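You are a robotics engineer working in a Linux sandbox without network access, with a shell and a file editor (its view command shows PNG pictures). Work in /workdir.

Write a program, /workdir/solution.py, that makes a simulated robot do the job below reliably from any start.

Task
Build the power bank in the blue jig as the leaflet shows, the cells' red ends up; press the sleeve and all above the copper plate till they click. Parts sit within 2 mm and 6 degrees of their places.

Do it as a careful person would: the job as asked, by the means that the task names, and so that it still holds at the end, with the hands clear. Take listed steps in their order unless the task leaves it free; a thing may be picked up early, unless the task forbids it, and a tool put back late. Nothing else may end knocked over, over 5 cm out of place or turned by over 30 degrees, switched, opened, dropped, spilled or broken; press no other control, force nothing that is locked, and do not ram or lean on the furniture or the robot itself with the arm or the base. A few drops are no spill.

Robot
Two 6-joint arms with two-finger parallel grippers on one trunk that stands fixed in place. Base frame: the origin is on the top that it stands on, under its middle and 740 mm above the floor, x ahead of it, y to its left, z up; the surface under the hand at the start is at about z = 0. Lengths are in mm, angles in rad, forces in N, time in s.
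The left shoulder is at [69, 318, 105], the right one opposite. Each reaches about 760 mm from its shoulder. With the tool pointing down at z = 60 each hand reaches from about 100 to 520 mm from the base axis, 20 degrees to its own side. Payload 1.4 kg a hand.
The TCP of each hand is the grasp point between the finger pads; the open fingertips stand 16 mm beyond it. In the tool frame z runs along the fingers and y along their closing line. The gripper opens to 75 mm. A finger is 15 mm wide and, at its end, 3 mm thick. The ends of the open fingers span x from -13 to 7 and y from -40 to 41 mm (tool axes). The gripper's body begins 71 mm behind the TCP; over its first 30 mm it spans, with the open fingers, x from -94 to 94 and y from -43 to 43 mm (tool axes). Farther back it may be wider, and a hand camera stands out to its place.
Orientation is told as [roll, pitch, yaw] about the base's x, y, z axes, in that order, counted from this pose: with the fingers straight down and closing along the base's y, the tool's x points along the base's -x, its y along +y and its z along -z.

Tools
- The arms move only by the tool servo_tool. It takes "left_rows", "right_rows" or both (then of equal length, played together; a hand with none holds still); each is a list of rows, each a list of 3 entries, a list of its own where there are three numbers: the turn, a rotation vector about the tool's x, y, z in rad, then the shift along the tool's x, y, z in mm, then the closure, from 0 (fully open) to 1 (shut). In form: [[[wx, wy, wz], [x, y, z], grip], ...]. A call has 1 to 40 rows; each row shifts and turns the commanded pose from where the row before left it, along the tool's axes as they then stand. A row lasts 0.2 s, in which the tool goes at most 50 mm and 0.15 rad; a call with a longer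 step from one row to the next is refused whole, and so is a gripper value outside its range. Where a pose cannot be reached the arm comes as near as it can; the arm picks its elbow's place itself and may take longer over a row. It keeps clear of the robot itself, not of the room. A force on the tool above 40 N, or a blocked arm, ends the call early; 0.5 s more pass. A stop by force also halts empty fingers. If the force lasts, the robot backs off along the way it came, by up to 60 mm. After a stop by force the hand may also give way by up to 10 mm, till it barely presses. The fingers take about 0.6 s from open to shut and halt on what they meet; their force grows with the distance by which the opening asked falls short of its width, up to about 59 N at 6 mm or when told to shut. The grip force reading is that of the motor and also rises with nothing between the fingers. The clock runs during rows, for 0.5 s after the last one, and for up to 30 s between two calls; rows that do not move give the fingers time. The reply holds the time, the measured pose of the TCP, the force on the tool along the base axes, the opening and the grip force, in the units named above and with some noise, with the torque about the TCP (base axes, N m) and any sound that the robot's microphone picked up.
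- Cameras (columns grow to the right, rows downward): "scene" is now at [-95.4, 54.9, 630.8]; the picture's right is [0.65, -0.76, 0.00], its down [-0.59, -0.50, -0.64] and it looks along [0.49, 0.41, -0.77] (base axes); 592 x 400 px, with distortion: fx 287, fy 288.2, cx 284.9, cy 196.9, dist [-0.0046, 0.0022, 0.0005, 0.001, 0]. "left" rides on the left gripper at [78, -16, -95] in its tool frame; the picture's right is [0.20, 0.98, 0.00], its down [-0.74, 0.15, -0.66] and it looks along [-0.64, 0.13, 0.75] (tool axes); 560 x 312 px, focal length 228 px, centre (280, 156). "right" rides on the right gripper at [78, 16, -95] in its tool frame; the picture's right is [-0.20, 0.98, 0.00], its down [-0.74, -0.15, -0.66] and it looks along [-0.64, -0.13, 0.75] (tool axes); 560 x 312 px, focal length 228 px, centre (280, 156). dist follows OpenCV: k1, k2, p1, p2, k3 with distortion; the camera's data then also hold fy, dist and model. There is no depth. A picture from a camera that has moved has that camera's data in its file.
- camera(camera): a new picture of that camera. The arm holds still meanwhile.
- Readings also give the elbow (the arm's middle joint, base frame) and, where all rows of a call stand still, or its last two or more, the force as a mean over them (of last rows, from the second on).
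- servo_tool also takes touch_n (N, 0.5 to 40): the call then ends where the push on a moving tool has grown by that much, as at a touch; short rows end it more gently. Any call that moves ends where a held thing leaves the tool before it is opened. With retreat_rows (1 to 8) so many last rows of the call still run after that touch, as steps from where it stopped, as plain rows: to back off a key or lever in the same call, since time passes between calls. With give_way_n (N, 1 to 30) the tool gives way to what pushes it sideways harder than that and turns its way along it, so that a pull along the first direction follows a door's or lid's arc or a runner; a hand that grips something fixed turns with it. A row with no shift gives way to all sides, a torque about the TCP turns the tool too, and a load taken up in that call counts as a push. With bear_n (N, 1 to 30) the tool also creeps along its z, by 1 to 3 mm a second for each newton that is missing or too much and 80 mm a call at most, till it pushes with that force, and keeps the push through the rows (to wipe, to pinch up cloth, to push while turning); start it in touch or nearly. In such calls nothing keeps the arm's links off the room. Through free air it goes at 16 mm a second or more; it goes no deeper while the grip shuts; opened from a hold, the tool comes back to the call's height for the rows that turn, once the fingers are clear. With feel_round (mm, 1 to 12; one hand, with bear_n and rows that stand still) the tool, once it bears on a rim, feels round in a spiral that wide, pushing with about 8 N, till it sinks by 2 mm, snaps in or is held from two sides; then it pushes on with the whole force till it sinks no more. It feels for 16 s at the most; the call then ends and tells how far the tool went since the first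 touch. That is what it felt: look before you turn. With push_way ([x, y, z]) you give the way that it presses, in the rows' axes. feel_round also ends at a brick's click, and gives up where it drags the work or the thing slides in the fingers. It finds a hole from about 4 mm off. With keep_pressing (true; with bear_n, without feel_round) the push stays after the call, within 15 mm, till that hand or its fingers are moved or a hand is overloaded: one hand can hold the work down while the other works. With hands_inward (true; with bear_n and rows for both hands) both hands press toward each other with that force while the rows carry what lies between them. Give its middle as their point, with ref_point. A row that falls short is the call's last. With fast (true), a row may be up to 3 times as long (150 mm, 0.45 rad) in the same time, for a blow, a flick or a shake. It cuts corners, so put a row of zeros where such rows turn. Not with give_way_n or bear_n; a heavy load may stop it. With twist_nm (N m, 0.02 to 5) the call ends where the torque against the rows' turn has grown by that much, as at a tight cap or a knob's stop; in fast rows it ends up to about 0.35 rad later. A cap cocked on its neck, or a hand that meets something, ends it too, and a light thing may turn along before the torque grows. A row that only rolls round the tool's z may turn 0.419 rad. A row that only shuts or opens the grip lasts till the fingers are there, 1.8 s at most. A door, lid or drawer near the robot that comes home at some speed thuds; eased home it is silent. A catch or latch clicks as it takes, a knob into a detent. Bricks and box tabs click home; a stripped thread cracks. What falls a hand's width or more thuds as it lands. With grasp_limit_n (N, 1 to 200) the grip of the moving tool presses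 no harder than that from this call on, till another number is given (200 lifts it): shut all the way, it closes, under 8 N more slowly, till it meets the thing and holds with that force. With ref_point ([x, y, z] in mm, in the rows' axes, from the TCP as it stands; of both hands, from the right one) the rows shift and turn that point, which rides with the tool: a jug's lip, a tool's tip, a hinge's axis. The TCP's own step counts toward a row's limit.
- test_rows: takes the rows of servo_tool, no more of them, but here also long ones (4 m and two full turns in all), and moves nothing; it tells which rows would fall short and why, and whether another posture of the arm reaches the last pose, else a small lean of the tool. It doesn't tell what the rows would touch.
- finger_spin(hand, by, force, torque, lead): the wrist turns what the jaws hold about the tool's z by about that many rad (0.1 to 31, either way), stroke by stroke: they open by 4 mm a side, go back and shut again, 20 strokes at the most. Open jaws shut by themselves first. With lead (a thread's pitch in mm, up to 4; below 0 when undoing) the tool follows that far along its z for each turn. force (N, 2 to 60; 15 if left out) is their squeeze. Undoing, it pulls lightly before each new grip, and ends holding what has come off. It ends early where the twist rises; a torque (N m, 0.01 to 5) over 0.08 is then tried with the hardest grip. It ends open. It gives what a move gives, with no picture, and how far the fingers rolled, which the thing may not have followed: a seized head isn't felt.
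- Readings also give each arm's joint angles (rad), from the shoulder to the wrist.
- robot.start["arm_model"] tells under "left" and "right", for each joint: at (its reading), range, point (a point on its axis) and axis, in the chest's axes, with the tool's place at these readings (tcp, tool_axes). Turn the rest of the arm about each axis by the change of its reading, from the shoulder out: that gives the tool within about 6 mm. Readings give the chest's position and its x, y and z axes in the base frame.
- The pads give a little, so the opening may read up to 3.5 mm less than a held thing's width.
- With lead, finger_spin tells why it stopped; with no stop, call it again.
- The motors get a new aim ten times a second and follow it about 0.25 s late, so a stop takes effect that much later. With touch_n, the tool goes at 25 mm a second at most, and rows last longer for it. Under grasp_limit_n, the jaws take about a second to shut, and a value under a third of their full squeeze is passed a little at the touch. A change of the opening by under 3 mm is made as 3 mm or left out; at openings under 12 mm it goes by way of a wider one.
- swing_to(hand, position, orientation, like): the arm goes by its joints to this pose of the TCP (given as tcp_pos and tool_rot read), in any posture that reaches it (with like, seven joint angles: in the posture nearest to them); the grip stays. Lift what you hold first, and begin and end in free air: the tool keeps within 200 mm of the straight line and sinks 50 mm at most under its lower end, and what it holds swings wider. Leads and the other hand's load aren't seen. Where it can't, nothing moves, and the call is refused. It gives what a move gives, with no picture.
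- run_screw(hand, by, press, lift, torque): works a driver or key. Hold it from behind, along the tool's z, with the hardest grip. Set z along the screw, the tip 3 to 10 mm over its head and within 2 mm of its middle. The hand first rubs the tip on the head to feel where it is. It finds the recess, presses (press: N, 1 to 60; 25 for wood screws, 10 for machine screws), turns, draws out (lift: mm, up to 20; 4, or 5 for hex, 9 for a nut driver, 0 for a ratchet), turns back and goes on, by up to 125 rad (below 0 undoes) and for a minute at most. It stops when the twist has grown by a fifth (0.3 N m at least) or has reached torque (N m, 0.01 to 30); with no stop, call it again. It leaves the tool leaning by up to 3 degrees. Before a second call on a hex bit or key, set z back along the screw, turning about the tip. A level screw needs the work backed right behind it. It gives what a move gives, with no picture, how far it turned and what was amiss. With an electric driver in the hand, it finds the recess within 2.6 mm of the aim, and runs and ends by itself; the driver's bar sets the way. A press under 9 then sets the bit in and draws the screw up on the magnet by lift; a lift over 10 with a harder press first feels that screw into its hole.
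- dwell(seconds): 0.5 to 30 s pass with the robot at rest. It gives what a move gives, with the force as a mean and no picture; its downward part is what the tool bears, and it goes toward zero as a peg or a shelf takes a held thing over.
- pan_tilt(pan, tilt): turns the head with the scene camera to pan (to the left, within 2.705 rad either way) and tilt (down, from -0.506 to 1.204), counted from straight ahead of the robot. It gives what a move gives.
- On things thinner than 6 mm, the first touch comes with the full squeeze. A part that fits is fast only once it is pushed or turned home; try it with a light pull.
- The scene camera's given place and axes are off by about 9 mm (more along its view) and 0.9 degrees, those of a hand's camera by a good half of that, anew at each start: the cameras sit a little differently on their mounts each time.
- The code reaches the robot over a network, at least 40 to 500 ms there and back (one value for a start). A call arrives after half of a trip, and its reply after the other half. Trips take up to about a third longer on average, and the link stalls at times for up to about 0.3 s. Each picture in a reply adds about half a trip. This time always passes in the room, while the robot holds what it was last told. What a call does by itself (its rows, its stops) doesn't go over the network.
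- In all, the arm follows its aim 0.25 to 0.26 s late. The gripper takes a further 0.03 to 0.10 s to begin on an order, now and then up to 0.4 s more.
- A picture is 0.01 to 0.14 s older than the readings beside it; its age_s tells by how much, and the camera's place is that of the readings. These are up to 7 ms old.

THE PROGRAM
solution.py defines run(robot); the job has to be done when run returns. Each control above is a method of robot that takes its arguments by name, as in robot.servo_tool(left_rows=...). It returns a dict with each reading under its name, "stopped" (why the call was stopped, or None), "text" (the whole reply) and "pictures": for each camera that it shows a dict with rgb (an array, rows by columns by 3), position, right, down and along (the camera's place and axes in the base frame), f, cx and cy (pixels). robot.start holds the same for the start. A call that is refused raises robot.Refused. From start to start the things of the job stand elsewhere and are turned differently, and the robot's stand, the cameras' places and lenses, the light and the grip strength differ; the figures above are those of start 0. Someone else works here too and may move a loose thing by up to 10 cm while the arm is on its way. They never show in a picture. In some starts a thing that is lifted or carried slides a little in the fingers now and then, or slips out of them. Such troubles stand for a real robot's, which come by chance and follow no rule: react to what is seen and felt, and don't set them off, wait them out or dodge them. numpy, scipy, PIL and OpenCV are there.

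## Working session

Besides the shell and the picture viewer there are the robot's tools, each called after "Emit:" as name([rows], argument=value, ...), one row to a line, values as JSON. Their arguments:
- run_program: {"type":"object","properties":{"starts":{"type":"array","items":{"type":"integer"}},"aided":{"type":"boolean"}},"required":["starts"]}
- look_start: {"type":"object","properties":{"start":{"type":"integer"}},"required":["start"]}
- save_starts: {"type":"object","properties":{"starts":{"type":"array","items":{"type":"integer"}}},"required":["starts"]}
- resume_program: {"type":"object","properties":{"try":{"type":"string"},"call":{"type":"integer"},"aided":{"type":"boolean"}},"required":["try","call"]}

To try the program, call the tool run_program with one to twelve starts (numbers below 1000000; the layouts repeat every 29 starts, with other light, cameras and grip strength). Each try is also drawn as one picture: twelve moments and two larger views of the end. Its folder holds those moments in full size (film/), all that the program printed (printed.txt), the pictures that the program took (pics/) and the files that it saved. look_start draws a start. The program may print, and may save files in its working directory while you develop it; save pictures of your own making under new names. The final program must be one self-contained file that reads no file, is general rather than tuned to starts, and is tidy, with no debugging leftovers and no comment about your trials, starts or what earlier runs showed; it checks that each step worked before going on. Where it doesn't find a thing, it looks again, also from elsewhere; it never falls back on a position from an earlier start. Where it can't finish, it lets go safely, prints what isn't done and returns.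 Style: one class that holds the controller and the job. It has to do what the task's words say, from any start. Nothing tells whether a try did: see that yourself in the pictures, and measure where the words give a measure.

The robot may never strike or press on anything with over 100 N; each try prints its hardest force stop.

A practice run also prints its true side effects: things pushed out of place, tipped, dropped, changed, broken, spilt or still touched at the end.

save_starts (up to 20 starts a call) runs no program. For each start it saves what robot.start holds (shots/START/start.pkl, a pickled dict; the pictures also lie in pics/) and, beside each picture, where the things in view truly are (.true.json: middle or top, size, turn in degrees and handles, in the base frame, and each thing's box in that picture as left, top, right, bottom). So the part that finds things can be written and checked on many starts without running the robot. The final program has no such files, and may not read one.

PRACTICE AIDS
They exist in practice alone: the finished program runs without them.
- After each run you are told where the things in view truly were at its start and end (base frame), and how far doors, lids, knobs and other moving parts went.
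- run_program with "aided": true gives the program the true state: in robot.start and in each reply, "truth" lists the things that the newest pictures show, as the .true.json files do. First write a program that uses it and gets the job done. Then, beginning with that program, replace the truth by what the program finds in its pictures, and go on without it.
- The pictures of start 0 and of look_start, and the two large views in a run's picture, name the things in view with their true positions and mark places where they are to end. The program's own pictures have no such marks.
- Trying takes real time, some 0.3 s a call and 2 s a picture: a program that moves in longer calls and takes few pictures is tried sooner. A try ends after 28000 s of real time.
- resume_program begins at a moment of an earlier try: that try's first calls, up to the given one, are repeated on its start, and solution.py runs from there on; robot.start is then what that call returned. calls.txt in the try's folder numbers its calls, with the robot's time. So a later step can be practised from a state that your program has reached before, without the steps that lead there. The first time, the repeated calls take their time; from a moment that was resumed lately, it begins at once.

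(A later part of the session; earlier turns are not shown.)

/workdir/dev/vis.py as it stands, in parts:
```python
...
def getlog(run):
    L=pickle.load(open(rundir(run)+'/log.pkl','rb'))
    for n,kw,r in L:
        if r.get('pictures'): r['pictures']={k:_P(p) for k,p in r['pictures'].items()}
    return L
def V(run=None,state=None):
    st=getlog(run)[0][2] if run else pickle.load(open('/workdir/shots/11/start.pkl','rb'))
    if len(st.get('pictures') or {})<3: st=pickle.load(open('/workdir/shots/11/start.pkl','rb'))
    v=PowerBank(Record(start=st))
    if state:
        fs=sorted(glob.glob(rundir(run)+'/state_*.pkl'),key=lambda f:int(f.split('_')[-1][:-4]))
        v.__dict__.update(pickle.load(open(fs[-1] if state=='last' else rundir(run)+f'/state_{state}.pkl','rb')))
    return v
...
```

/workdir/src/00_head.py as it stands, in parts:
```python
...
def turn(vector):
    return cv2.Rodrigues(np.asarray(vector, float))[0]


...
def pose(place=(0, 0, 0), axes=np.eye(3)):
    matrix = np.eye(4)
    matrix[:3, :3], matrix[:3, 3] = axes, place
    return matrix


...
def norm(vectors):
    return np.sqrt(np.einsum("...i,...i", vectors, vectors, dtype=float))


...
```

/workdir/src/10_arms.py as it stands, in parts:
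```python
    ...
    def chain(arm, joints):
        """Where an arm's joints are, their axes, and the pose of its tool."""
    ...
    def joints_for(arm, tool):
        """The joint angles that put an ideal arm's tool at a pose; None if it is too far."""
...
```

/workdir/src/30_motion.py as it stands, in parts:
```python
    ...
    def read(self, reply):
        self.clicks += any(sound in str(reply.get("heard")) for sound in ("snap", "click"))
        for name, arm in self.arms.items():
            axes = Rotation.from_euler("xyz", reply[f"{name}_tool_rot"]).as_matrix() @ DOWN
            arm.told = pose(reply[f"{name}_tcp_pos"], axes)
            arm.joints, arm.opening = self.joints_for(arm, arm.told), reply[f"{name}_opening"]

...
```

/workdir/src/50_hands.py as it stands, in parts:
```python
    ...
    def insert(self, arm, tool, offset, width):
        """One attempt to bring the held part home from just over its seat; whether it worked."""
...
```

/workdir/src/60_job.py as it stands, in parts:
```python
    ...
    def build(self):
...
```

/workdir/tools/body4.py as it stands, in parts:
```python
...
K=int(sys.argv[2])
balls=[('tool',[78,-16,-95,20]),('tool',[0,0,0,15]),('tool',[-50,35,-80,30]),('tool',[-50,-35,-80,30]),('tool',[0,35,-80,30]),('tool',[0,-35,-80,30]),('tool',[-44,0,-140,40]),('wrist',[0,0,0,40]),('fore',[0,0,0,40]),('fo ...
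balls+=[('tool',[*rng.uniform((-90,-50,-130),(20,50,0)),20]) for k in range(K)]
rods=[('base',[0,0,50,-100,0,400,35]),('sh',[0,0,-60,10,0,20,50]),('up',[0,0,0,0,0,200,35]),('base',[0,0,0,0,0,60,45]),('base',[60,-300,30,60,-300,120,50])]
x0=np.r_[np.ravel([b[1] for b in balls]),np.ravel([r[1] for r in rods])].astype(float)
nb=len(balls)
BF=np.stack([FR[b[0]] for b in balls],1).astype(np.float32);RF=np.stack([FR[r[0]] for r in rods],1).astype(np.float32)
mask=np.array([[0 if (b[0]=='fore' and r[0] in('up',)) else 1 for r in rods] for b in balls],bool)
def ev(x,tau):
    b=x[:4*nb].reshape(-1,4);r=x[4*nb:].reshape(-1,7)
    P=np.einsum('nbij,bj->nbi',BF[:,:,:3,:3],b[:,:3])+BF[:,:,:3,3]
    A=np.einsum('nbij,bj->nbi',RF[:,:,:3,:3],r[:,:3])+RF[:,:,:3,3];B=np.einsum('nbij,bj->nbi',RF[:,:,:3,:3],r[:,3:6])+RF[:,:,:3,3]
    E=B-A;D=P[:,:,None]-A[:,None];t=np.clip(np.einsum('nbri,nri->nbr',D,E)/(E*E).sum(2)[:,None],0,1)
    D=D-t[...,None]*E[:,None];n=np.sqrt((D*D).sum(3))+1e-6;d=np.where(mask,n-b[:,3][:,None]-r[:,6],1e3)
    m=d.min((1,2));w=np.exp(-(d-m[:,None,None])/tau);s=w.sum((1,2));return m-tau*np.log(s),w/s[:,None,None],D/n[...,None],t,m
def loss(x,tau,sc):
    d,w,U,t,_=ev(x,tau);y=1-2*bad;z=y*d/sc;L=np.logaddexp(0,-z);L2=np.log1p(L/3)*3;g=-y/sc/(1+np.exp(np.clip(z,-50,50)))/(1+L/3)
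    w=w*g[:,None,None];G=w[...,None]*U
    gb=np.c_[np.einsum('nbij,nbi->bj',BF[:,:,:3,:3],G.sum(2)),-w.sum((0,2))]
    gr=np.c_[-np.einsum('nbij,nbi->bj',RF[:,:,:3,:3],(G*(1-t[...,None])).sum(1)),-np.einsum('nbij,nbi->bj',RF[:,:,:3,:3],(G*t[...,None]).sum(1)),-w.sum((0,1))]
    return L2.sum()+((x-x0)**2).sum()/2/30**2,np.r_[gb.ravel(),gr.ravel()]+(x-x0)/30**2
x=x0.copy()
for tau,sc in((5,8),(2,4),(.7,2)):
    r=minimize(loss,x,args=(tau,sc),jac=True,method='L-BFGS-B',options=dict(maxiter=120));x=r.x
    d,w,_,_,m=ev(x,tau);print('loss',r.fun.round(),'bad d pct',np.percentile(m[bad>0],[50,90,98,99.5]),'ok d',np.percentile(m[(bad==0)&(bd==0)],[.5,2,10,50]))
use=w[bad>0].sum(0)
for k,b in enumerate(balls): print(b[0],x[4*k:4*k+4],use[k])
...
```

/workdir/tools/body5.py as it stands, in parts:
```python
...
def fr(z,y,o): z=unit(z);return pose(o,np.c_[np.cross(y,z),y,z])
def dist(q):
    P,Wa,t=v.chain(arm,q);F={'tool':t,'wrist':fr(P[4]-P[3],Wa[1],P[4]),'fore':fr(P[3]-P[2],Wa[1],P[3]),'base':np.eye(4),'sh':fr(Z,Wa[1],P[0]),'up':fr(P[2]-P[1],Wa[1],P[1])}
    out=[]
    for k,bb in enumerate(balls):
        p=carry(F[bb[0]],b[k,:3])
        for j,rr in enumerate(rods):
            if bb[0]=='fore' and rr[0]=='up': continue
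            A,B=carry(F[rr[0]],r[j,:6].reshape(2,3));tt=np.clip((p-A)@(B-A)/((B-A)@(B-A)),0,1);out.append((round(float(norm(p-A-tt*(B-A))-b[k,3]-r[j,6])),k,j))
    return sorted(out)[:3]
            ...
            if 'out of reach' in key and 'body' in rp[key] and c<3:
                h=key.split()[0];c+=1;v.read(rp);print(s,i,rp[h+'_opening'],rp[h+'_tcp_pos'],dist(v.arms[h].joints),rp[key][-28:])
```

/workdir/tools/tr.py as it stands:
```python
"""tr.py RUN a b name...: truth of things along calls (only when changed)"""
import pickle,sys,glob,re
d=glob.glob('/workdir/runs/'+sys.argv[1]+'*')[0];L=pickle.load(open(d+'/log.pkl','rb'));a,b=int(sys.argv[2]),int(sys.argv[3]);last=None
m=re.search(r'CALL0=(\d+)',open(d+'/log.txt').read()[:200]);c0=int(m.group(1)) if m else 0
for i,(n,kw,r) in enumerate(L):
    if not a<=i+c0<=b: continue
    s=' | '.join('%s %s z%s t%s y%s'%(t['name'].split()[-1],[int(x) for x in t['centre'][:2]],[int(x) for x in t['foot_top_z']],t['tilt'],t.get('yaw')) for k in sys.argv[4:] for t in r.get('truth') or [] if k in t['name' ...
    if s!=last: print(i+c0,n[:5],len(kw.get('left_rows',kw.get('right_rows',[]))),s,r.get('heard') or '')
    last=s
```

```bash
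cd /workdir && python - <<'E'
s=open('tools/body4.py').read()
a=s.index("balls=[('tool',[78");b=s.index("x0=np.r_")
s=s[:a]+'''balls=[('tool',[86,-19,-110,18])]+[('tool',[x,y*k,z,r]) for k in(-1,1) for x,y,z,r in((1,39,12,5),(-10,41,-10,10),(-84,50,-57,11),(-45,50,-57,13),(-4,50,-57,13))]+[('tool',[-44,0,-130,42]),('wrist',[20,0,-30,45]),('fore',[10,0,55,40]),('fore',[0,0,-80,38]),('fore',[0,0,-140,38])]
rods=[('base',[15,0,50,-110,0,400,22]),('sh',[10,0,-40,10,0,20,45]),('up',[0,0,0,-35,0,200,50]),('base',[15,0,30,0,0,70,42]),('base',[60,-220,10,60,-380,10,45]),('base',[60,220,10,60,380,10,45]),('base',[60,-300,30,60,-300,120,50])]
'''+s[b:]
s=s.replace("return L2.sum()+((x-x0)**2).sum()/2/30**2,np.r_[gb.ravel(),gr.ravel()]+(x-x0)/30**2","return L2.sum()+((x-x0)**2/sg**2).sum()/2,np.r_[gb.ravel(),gr.ravel()]+(x-x0)/sg**2")
s=s.replace("x=x0.copy()","x=x0.copy();sg=np.full(len(x),30.);sg[4:44]=K/10").replace("maxiter=120","maxiter=150")
open('tools/body4.py','w').write(s)
E
(OMP_NUM_THREADS=1 timeout 550 python tools/body4.py 0 2 > /tmp/b0 & OMP_NUM_THREADS=1 timeout 550 python tools/body4.py 1 100 > /tmp/b1; wait); cat /tmp/b0 /tmp/b1; python tools/body5.py | sed -n '1,10p;30,50p'
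```

```text
loss 4403.0 bad d pct [ 2.  7. 10. 13.] ok d [-4. -2.  2.  6.]
loss 3860.0 bad d pct [-1.  3.  6.  9.] ok d [-8. -5. -1.  3.]
loss 3588.0 bad d pct [-2.  2.  5.  9.] ok d [-8. -5. -2.  2.]
tool [  88.  -20. -108.   12.] [269. 115. 586.  22.   0.   2.   0.]
tool [  1. -39.  12.   4.] [ 35.   3.  67. 186.  58. 141.   0.]
tool [-10. -41. -10.  10.] [ 8.  0. 85. 62. 17. 42.  0.]
tool [-84. -50. -57.  11.] [147.  11.  75.  99.  10.  20.   0.]
tool [-45. -50. -57.  13.] [46.  5. 95. 31.  2.  8.  0.]
tool [ -4. -50. -57.  13.] [ 32.  12. 182.  45.   4.  11.   0.]
tool [ 1. 39. 12.  5.] [  4.   1.  78.  79.  25. 169.   0.]
tool [-10.  41. -10.  10.] [ 3.  0. 78. 11. 15. 43.  0.]
tool [-84.  50. -57.  11.] [43. 16. 60. 32. 14. 16.  0.]
tool [-45.  50. -57.  13.] [ 0.  5. 59.  3.  1.  7.  0.]
tool [ -4.  50. -57.  13.] [ 12.   6. 197.  17.   0.  15.   0.]
tool [-58. -11. -84.  40.] [44.  0.  2. 18.  1.  1.  0.]
wrist [ 14.   5. -38.  43.] [13.  0.  0.  0.  0.  0.  0.]
fore [46. -7. 69. 32.] [26.  0.  0.  0.  0.  0.  0.]
fore [ -4.   6. -82.  32.] [5. 0. 0. 0. 0. 0. 0.]
fore [  -3.    9. -130.   33.] [9. 0. 0. 0. 0. 0. 0.]
base [  14.   -0.   46. -111.    1.  398.   22.]
sh [  0. -36. -39.   2.   3.  15.  52.]
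up [ -7.  -2.  -4. -33.   5. 200.  54.]
base [14. -6. 23. -9.  2. 73. 42.]
base [  69. -216.   27.   87. -378.   35.   39.]
base [ 61. 224.  28.  59. 372.  29.  45.]
base [  60. -300.   30.   56. -307.  117.   39.]
loss 4382.0 bad d pct [ 2.  6.  9. 12.] ok d [-4. -1.  2.  6.]
loss 3784.0 bad d pct [-1.  3.  6.  7.] ok d [-6. -3. -1.  3.]
loss 3379.0 bad d pct [-2.  2.  5.  7.] ok d [-7. -4. -1.  2.]
tool [  89.  -19. -109.   11.] [271.  99. 602.  23.   0.   2.   0.]
tool [  5. -41.   7.   0.] [ 33.   1.  94. 171.  54. 127.   0.]
tool [-20. -36.  -9.  10.] [10.  0. 38. 56. 19. 39.  0.]
tool [-83. -52. -59.  10.] [141.   9.  62.  93.   8.  17.   0.]
tool [-53. -39. -58.  23.] [49.  3. 97. 38.  5. 17.  0.]
tool [ -3. -47. -54.  14.] [ 40.  14. 211.  64.   6.  25.   0.]
tool [ 8. 43. 12. -4.] [  3.   0.  52.  60.   9. 111.   0.]
tool [-10.  35. -12.  14.] [  6.   0. 116.  25.  27.  91.   0.]
tool [-85.  54. -57.   8.] [36. 11. 60. 27.  9. 16.  0.]
tool [-45.  40. -55.  21.] [ 0.  2. 68.  3. 10. 12.  0.]
tool [ -4.  52. -56.  11.] [ 12.   1. 190.  17.   0.  20.   0.]
tool [-53.  -5. -86.  44.] [51.  0.  1. 22.  1.  1.  0.]
wrist [ 15.   4. -39.  42.] [13.  0.  0.  0.  0.  0.  0.]
fore [42. -9. 68. 31.] [25.  0.  0.  0.  0.  0.  0.]
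fore [ -3.   8. -93.  32.] [4. 0. 0. 0. 0. 0. 0.]
fore [  -3.    9. -131.   33.] [9. 0. 0. 0. 0. 0. 0.]
base [  15.    0.   45. -112.    2.  399.   23.]
sh [ -3. -23. -20.  -1.   3.  15.  54.]
up [ -9.  -1.  -4. -33.   6. 200.  55.]
base [14. -5. 28. -8.  2. 75. 42.]
base [  68. -213.   36.  111. -375.   44.   34.]
base [ 62. 226.  33.  60. 371.  34.  45.]
base [  60. -300.   30.   56. -307.  116.   39.]
3 3660
10 L [74.  7. 64.] [-0.  -0.2 -1. ] [-0.8 -0.6  0.2] [ 1.3 -0.2  2.3  0.8  1.5  2. ]
10 L [121. 114.  80.] [ 0.5 -0.1 -0.8] [0.3 0.9 0.1] [ 1.8 -0.2  2.3  1.   2.2 -0.1]
13 R [30. 79. 65.] [-0.5 -0.  -0.9] [-0.8 -0.5  0.4] [ 1.2 -0.1  2.3  1.1  1.1  1.6]
33 319 29.8 [-18.4, 111.4, 110.8] [(6, 12, 0), (14, 9, 0), (21, 10, 0)] ort by 2.0 mm and 0.122 rad)
33 325 29.8 [-19.6, 110.7, 111.3] [(6, 12, 0), (14, 9, 0), (20, 10, 0)] ort by 2.0 mm and 0.122 rad)
33 331 29.8 [-17.2, 109.8, 111.4] [(5, 12, 0), (13, 9, 0), (19, 10, 0)] ort by 3.0 mm and 0.122 rad)
35 620 30.5 [148.9, 336.7, 115.6] [(-1, 0, 2), (24, 6, 2), (24, 7, 2)] hort by 9.0 mm and 0.07 rad)
35 621 30.5 [148.9, 336.1, 117.0] [(-1, 0, 2), (22, 6, 2), (23, 7, 2)] ort by 3.0 mm and 0.087 rad)
35 622 30.5 [148.8, 336.1, 116.9] [(-1, 0, 2), (22, 6, 2), (23, 7, 2)] ort by 4.0 mm and 0.105 rad)
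```

```bash
cd /workdir && cat > /tmp/a.py <<'E'
import sys;sys.path.insert(0,'/workdir/dev')
from vis import *
v=V('024_start61',165);L=getlog('024_start61');arm=v.arms['left']
for i in range(174,180):
    n,kw,r=L[i];print(i,n,len(kw.get('left_rows',[])),r.get('left_tcp_pos'),r.get('left_joint angles'))
v.read(L[177][2]);o=arm.told
for k,(w,s,g) in enumerate(L[178][1]['left_rows']):
    o=o@pose(s,turn(w));q=v.joints_for(arm,o)
    if k%3==0: print(k,o[:3,3].round(),q,norm(v.chain(arm,q)[0][4][:2]-arm.base[:2]).round())
E
python /tmp/a.py; grep -E "PLAN|NOWAY" runs/024_start61/log.txt | cut -c1-150 | tail -8
```

```text
174 servo_tool 1 [264.2, 302.4, 459.5] [-0.003, -0.469, 0.0, 1.072, 1.288, 1.581, 0.003]
175 servo_tool 1 [264.2, 302.4, 459.5] [-0.003, -0.469, 0.0, 1.072, 1.288, 1.581, 0.003]
176 servo_tool 1 [264.2, 302.4, 459.5] [-0.003, -0.469, 0.0, 1.072, 1.288, 1.581, 0.003]
177 servo_tool 1 [264.2, 302.4, 459.5] [-0.003, -0.469, 0.0, 1.072, 1.288, 1.581, 0.003]
178 servo_tool 38 [57.5, 191.0, 446.0] [1.258, -0.749, 0.0, 1.161, 1.461, 1.171, -0.796]
179 servo_tool 1 [57.6, 191.0, 446.2] [1.258, -0.749, 0.0, 1.161, 1.461, 1.169, -0.803]
0 [256. 286. 457.] [ 0.07 -0.5   1.09  1.29  1.56 -0.05] 52.0
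3 [227. 241. 453.] [ 0.31 -0.55  1.11  1.33  1.48 -0.2 ] 32.0
6 [190. 208. 451.] [ 0.56 -0.6   1.13  1.36  1.43 -0.33] 13.0
9 [148. 188. 449.] [-2.52 -0.34  1.19  3.54  1.94  2.61] 6.0
12 [104. 181. 447.] [-2.21 -0.32  1.23  3.49  1.94  2.49] 24.0
15 [ 62. 187. 445.] [-1.98 -0.29  1.26  3.44  2.02  2.35] 42.0
18 [ 24. 205. 443.] [-1.75 -0.26  1.28  3.38  2.09  2.21] 60.0
21 [  1. 206. 422.] [-1.52 -0.33  1.34  3.3   2.12  2.13] 43.0
24 [ -2. 157. 359.] [ 1.74 -0.67  1.43  1.48  1.16 -0.85] 40.0
27 [ -8. 132. 289.] [ 1.83 -0.54  1.59  1.47  1.27 -0.7 ] 110.0
30 [-13. 131. 220.] [ 1.93 -0.42  1.76  1.46  1.38 -0.56] 163.0
33 [-10. 148. 159.] [ 2.03 -0.29  1.92  1.45  1.5  -0.41] 198.0
36 [ -7. 157. 125.] [ 2.07 -0.26  2.05  1.37  1.54 -0.36] 203.0
PLAN cell frame left 41.52 [ -8.71 150.1    0.8 ] [ 0.  0. -1.] 62.3
  NOWAY
PLAN cell frame left 47.52 [ -8.71 150.1    0.8 ] [ 0.  0. -1.] 62.3
  NOWAY
PLAN cell frame left 53.52 [ -8.71 150.1    0.8 ] [ 0.  0. -1.] 62.3
  NOWAY
PLAN cell frame left 59.52 [ -8.71 150.1    0.8 ] [ 0.  0. -1.] 62.3
  NOWAY
```

```bash
cd /workdir && python - <<'E'
s=open('tools/body4.py').read()
a=s.index("balls=[('tool',[86");b=s.index("nb=len(balls)")
s=s[:a]+'''def build(p):
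    balls=[('tool',[p[0],p[1],p[2],p[3]])]+[('tool',[x,y*k,z,r]) for k in(-1,1) for x,y,z,r in p[4:24].reshape(5,4)]+[('tool',[p[24],0,p[25],p[26]]),('wrist',[0,0,0,p[27]]),('fore',[0,0,0,p[28]])]
    rods=[('base',[p[29],0,p[30],p[31],0,p[32],p[33]]),('sh',[0,0,p[34],0,0,p[35],p[36]]),('up',[p[37],0,p[38],p[39],0,p[40],p[41]]),('base',[p[42],0,p[43],p[44],0,p[45],p[46]])]
    rods+=[('base',[60+a*p[47],k*(300-p[48]),p[49],60+a*p[47],k*(300+p[48]),p[49],p[50]]) for a in(-1,1) for k in (-1,1)]+[('base',[60,-300,p[34]+105,60,-300,p[35]+105,p[36]])]
    return balls,rods,np.r_[np.ravel([b[1] for b in balls]),np.ravel([r[1] for r in rods])].astype(float)
p0=np.array([88,-20,-108,12, 1,39,12,4, -10,41,-10,10, -84,50,-57,11, -45,50,-57,13, -4,50,-57,13, -55,-85,42, 42,42, 14,46,-111,398,22, -40,15,52, -7,-4,-33,200,54, 14,23,-9,73,42, 20,85,45,25.])
balls,rods,xc=build(0*p0);A_=np.array([build(e)[2]-xc for e in np.eye(len(p0))]).T;x0=build(p0)[2]
'''+s[b:]
s=s.replace("b[0]=='fore' and r[0] in('up',)","False")
a=s.index("x=x0.copy();sg");b=s.index("use=w[bad")
s=s[:a]+'''x=x0.copy();sg=np.full(len(x),30.);sg[4:44]=K/10;p=p0
def f(p,tau,sc): l,g=loss(xc+A_@p,tau,sc);return l,g@A_
for tau,sc in((2,4),(.7,2)):
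    r=minimize(f,p,args=(tau,sc),jac=True,method='L-BFGS-B',options=dict(maxiter=150));p=r.x;x=xc+A_@p
    d,w,_,_,m=ev(x,tau);print('loss',r.fun.round(),'bad d pct',np.percentile(m[bad>0],[50,90,98,99.5]),'ok d',np.percentile(m[(bad==0)&(bd==0)],[.5,2,10,50]))
'''+s[b:]
open('tools/body4.py','w').write(s)
E
(OMP_NUM_THREADS=1 timeout 550 python tools/body4.py 0 2 > /tmp/b0 & OMP_NUM_THREADS=1 timeout 550 python tools/body4.py 1 30 > /tmp/b1; wait); head -2 /tmp/b0;cat /tmp/b1; python tools/body5.py | grep -E "ort by"
```

```text
loss 3924.0 bad d pct [-1.  3.  7. 15.] ok d [-6. -5. -1.  3.]
loss 3718.0 bad d pct [-2.  3.  6. 15.] ok d [-7. -5. -2.  2.]
loss 3885.0 bad d pct [-1.  3.  6. 15.] ok d [-6. -4. -1.  3.]
loss 3593.0 bad d pct [-2.  2.  5. 14.] ok d [-7. -4. -2.  2.]
tool [  88.  -20. -108.   11.] [273.   0. 701.  22.   0.   1.   0.   1.   0.]
tool [  5. -41.  10.  -1.] [ 27.   0.  64. 155.   6.  36.  41.  58.   0.]
tool [-10. -34. -11.  14.] [18.  0. 90. 85.  8. 24. 20. 48.  0.]
tool [-84. -52. -58.   9.] [147.   0.  76.  99.   4.   5.   5.   9.   0.]
tool [-50. -44. -55.  17.] [ 50.   0. 105.  37.   1.   6.   3.  11.   0.]
tool [ -3. -50. -55.  12.] [ 35.   0. 208.  57.   0.   7.   5.   8.   0.]
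tool [ 5. 41. 10. -1.] [ 3.  0. 65. 68.  5. 41. 11. 71.  0.]
tool [-10.  34. -11.  14.] [ 6.  0. 89. 13.  1. 23. 23. 61.  0.]
tool [-84.  52. -58.   9.] [40.  0. 70. 29.  3.  0.  6. 15.  0.]
tool [-50.  44. -55.  17.] [ 2.  0. 70.  3.  2.  2.  7.  9.  0.]
tool [ -3.  50. -55.  12.] [ 12.   0. 215.  22.   0.   5.   0.  17.   0.]
tool [-55.   0. -86.  42.] [51.  0.  0. 21.  0.  0.  1.  1.  0.]
wrist [ 0.  0.  0. 35.] [3. 0. 0. 0. 0. 0. 0. 0. 0.]
fore [ 0.  0.  0. 50.] [16.  0.  0.  0.  0.  0.  0.  0.  0.]
base [  15.    0.   46. -112.    0.  398.   23.]
sh [  0.   0. -40.   0.   0.  12.  41.]
up [-10.   0.  -3. -36.   0. 200.  57.]
base [15.  0. 24. -9.  0. 73. 44.]
base [  47. -216.   40.   47. -384.   40.   31.]
base [ 47. 216.  40.  47. 384.  40.  31.]
base [  73. -216.   40.   73. -384.   40.   31.]
base [ 73. 216.  40.  73. 384.  40.  31.]
base [  60. -300.   65.   60. -300.  117.   41.]
33 319 29.8 [-18.4, 111.4, 110.8] [(-12, 13, 0), (16, 9, 0), (22, 10, 0)] ort by 2.0 mm and 0.122 rad)
33 325 29.8 [-19.6, 110.7, 111.3] [(-13, 13, 0), (16, 9, 0), (21, 10, 0)] ort by 2.0 mm and 0.122 rad)
33 331 29.8 [-17.2, 109.8, 111.4] [(-14, 13, 0), (14, 9, 0), (20, 10, 0)] ort by 3.0 mm and 0.122 rad)
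35 620 30.5 [148.9, 336.7, 115.6] [(-1, 0, 2), (23, 6, 2), (25, 7, 2)] hort by 9.0 mm and 0.07 rad)
35 621 30.5 [148.9, 336.1, 117.0] [(-1, 0, 2), (21, 6, 2), (24, 7, 2)] ort by 3.0 mm and 0.087 rad)
35 622 30.5 [148.8, 336.1, 116.9] [(-1, 0, 2), (21, 6, 2), (24, 7, 2)] ort by 4.0 mm and 0.105 rad)
42 53 75.1 [46.0, 194.6, 109.5] [(0, 1, 2), (3, 2, 2), (16, 5, 2)] ort by 8.0 mm and 0.017 rad)
46 541 30.4 [129.3, -195.7, 29.9] [(-12, 2, 6), (1, 1, 6), (1, 5, 6)] ort by 8.0 mm and 0.017 rad)
46 544 30.4 [127.6, -194.6, 30.5] [(-14, 2, 6), (0, 1, 6), (2, 5, 6)] short by 4.0 mm and 0.0 rad)
46 606 24.3 [123.3, -188.9, 29.9] [(-12, 2, 6), (1, 1, 6), (1, 5, 6)] short by 5.0 mm and 0.0 rad)
55 388 26.9 [156.3, -155.9, 66.0] [(-6, 3, 5), (-2, 3, 7), (4, 4, 7)] hort by 13.0 mm and 0.0 rad)
```

```bash
cd /workdir && sed -i 's/^def dist(q):/def dist(q,op=75):/; s/p=carry(F\[bb\[0\]\],b\[k,:3\])/p=carry(F[bb[0]],b[k,:3]-(1<=k<=10)*np.sign(b[k,1])*Y*(75-op)\/2)/; s/dist(v.arms\[h\].joints),/dist(v.arms[h].joints,rp[h+"_opening"]),/' tools/body5.py && python tools/body5.py | grep -E "ort by" | tail -4; python tools/tr.py 024_start46 533 548 torch
```

```text
46 541 30.4 [129.3, -195.7, 29.9] [(7, 2, 6), (10, 5, 6), (17, 1, 6)] ort by 8.0 mm and 0.017 rad)
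46 544 30.4 [127.6, -194.6, 30.5] [(5, 2, 6), (10, 5, 6), (16, 1, 6)] short by 4.0 mm and 0.0 rad)
46 606 24.3 [123.3, -188.9, 29.9] [(7, 2, 6), (10, 5, 6), (18, 1, 6)] short by 5.0 mm and 0.0 rad)
55 388 26.9 [156.3, -155.9, 66.0] [(5, 3, 5), (8, 3, 7), (15, 4, 7)] hort by 13.0 mm and 0.0 rad)
533 servo 1 module [124,-187] z[0,12] t0 y156 
545 servo 1 module [127,-184] z[3,15] t1 y157 
546 servo 9 module [125,-184] z[89,102] t2 y156 
547 servo 9 module [261,5] z[121,133] t1 y-170 
548 swing 0 module [260,5] z[121,133] t0 y-170 
```

```bash
cd /workdir && cat tools/lg.sh; awk '/MARK 348/,/MARK 5[0-9][0-9]/' runs/024_start47/log.txt | grep -v -E "sight|PIC|guess|press|stack|explore" | cut -c1-175 | head -60; python tools/tr.py 024_start47 349 470 button | awk 'NR%2==1' | cut -c1-60 | head -40
```

```text
#!/bin/bash
# lg.sh RUN FROM TO [extra grep -v]   (FROM/TO: regex)
awk -v a="$2" -v b="$3" '$0~a{f=1} f{print} f&&$0~b{exit}' runs/$1*/log.txt | grep -v "PIC\|  sight\|guess\|grasp_limit${4:+\|$4}" | sed 's/np.float64//g; s/  */ /g; s/\[ /[/g' | cut -c1-${W:-170}
== MARK 348 built board cpu 50 wall 1110 rss 245
SHIFT button [347.53 -18.58   4.35] ('left', np.float64(12.34536284438721), array([153.4 , 102.38,   4.85]), np.float64(6.123233995736766e-17), array([-0.95,  0.  ,  0.31]))
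  stands 0.75 0.75 1.0 [(0.75, 1.0), (0.71, -1.0), (0.71, -1.0), (0.71, -1.0), (0.7, -1.0), (0.43, -0.1), (0.75, 1.0), (0.13, -0.1)]
  spot button 0.72 1.0 [ 0.27  0.5  -0.13 -1.4  -0.09 -0.55]
  spot button 0.0 1.0 [ 0.01 -0.01 -0.   -0.04  0.   -0.01]
  GONE button
  MISSED button 27.3
  NEW button 101 0.44 [398.33 -89.     2.71] 0.0 []
SHIFT button [396.74 -96.34   3.5 ] ('left', np.float64(30.324799051957477), array([135.  , -70.55,   0.84]), np.float64(0.984807753012208), array([ 0.85,  0.  , -0.53]))
  stands 0.61 0.61 1.0 [(0.61, 1.0), (0.58, -1.0), (0.61, 1.0), (0.2, 0.0)]
  spot button 0.54 0.63 [-0.55 -0.11  1.43  0.78  0.48 -0.23]
  spot button 0.82 0.72 [ 6.15 -1.33 -0.09 -0.63  0.07 -0.69]
  ground 0.88 -0.63 -1.0 -0.63
  land [ 0.7  -0.12  1.6 ]
  land [ 0.5  -0.12  1.12]
   #388 l n=1 {'grasp_limit_n': 55} pos [392.9, -88.5, 25.1] F [-0.6, -0.7, 0.8] op 8.4  
  load button 0.64 17 [-0.05 -0.01  0.1   0.26  0.31  0.71] wide 0.69 17 [-0.07  0.02  0.12 -1.11  0.58  2.76]
  put 0.78
PLAN button right 5.16 [133.16 -70.66   0.  ] [ 0.14  0.   -0.99] 27
  NEW button 104 0.14 [133.02 -64.74   2.15] 0.0 [('button', 103)]
  MISSED button 26.8
  NEW button 105 0.11 [135.82 -66.9    3.15] 0.0 [('button', 104)]
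  NEW button 108 0.45 [134.11 -68.88   9.12] 1.0 [('button', 105)]
  NEW button 109 0.58 [133.53 -68.65   9.62] 1.0 [('button', 108)]
PLAN button right 4.47 [133.53 -68.65   2.82] [ 0.14  0.   -0.99] 27
  stands 0.47 0.5 1.0 [(0.5, 1.0), (0.26, -0.0), (0.2, -0.0), (0.08, -0.0), (0.49, 1.0), (0.19, 0.0), (0.26, -0.0), (0.23, 0.0)]
  spot button 0.41 1.0 [ 2.25 -0.36  0.5  -0.63  0.59  0.13]
  spot button 0.34 1.0 [ 2.8  -0.44  2.89 -0.54  0.56  0.05]
  ground 6.5 1.89 1.5 1.89
  land [0.37 1.52 0.51]
  land [-0.14  0.83  0.21]
   #429 r n=1 {'grasp_limit_n': 55} pos [131.7, -73.5, 23.9] F [0.8, 0.3, 0.8] op 8.4  
  load button 0.82 14 [ 0.2  -0.5  -0.04 -1.4  -0.21  0.02] wide 0.81 14 [ 0.21 -0.52 -0.04 -1.44 -0.21  0.05]
  load button 0.84 14 [ 0.18 -0.53 -0.04 -1.34 -0.23  0.04] wide 0.77 16 [-0.22 -0.31  0.01 -1.05 -0.52 -0.46]
== MARK 434 aimed button cpu 68 wall 1283 rss 252
    touch [-0.07  0.26 -1.08 -0.75]
    rub 8 [ 0.1   6.02  0.78 -2.76]
  down 0.0 -0.36
  AGAIN button
  load button 0.84 17 [-0.16 -0.59 -0.   -1.53 -0.07 -0.06] wide 0.83 17 [-0.03 -0.58 -0.01 -1.23 -0.2  -0.43]
== MARK 448 aimed button cpu 68 wall 1320 rss 252
    touch [ 0.23 -0.18 -0.89 -2.33]
    rub 8 [ 0.1   4.39 -0.23 -2.84]
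  down 0.0 -0.44
  AGAIN button
  load button 0.83 17 [-0.06 -0.6  -0.02 -1.57 -0.25 -0.06] wide 0.84 17 [-0.05 -0.61 -0.02 -1.46 -0.25 -0.21]
== MARK 462 aimed button cpu 69 wall 1354 rss 253
    touch [-0.24 -0.13 -0.48 -2.24]
    rub 8 [ 0.04  4.42  0.69 -3.14]
  down 0.0 -0.74
  AGAIN button
  load button 0.58 14 [-0.21  0.29  0.04 -1.94 -0.72 -0.18] wide 0.62 15 [-0.19  0.3   0.04 -1.74 -0.58 -0.4 ]
  put -0.34
PLAN button right 4.41 [131.35 -67.75   0.  ] [ 0.14  0.   -0.99] 27
  stands 0.5 0.52 1.0 [(0.52, 1.0), (0.2, -0.0), (0.14, -0.0), (0.1, 0.1), (0.5, 1.0), (0.24, 0.0), (0.28, -0.0), (0.1, 0.1)]
  spot button 0.45 1.0 [ 2.34 -1.32  1.98  0.13  1.01 -0.45]
  spot button 0.43 1.0 [  2.83   1.73 -11.01  -1.07   1.24   0.12]
  ground 4.75 2.1 -0.25 2.1
  land [ 0.2  -0.72 -0.82]
   #496 r n=1 {'grasp_limit_n': 55} pos [129.0, -75.9, 22.9] F [-0.6, -1.3, 0.3] op 8.4  
349 servo 16 cap [353,-16] z[0,10] t90 y105 
356 camer 0 cap [397,-90] z[-1,12] t90 y166 
385 servo 2 cap [393,-90] z[-1,11] t90 y-14 
389 servo 10 cap [397,-91] z[83,96] t91 y163 
392 servo 7 cap [132,-70] z[8,23] t171 y-71 
394 servo 2 cap [131,-71] z[0,16] t171 y-71 
430 servo 9 cap [130,-70] z[85,98] t180 y-72 
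433 servo 2 cap [250,-104] z[103,117] t180 y-118 
436 servo 16 cap [255,-101] z[94,107] t179 y-118 
438 servo 3 cap [254,-101] z[92,106] t179 y-118 
441 servo 3 cap [252,-101] z[91,105] t178 y-119 
445 servo 3 cap [252,-103] z[94,108] t179 y-120 
447 servo 3 cap [250,-103] z[103,117] t179 y-120 
450 servo 16 cap [255,-103] z[93,107] t179 y-118 
452 servo 3 cap [251,-102] z[92,106] t178 y-118 
455 servo 3 cap [251,-102] z[92,105] t179 y-119 
459 servo 3 cap [252,-102] z[93,107] t179 y-118 
461 servo 3 cap [251,-103] z[103,116] t179 y-119 
464 servo 16 cap [255,-102] z[93,107] t179 y-119 
466 servo 3 cap [252,-102] z[92,106] t179 y-119 
470 servo 3 cap [252,-101] z[91,105] t179 y-119 
```

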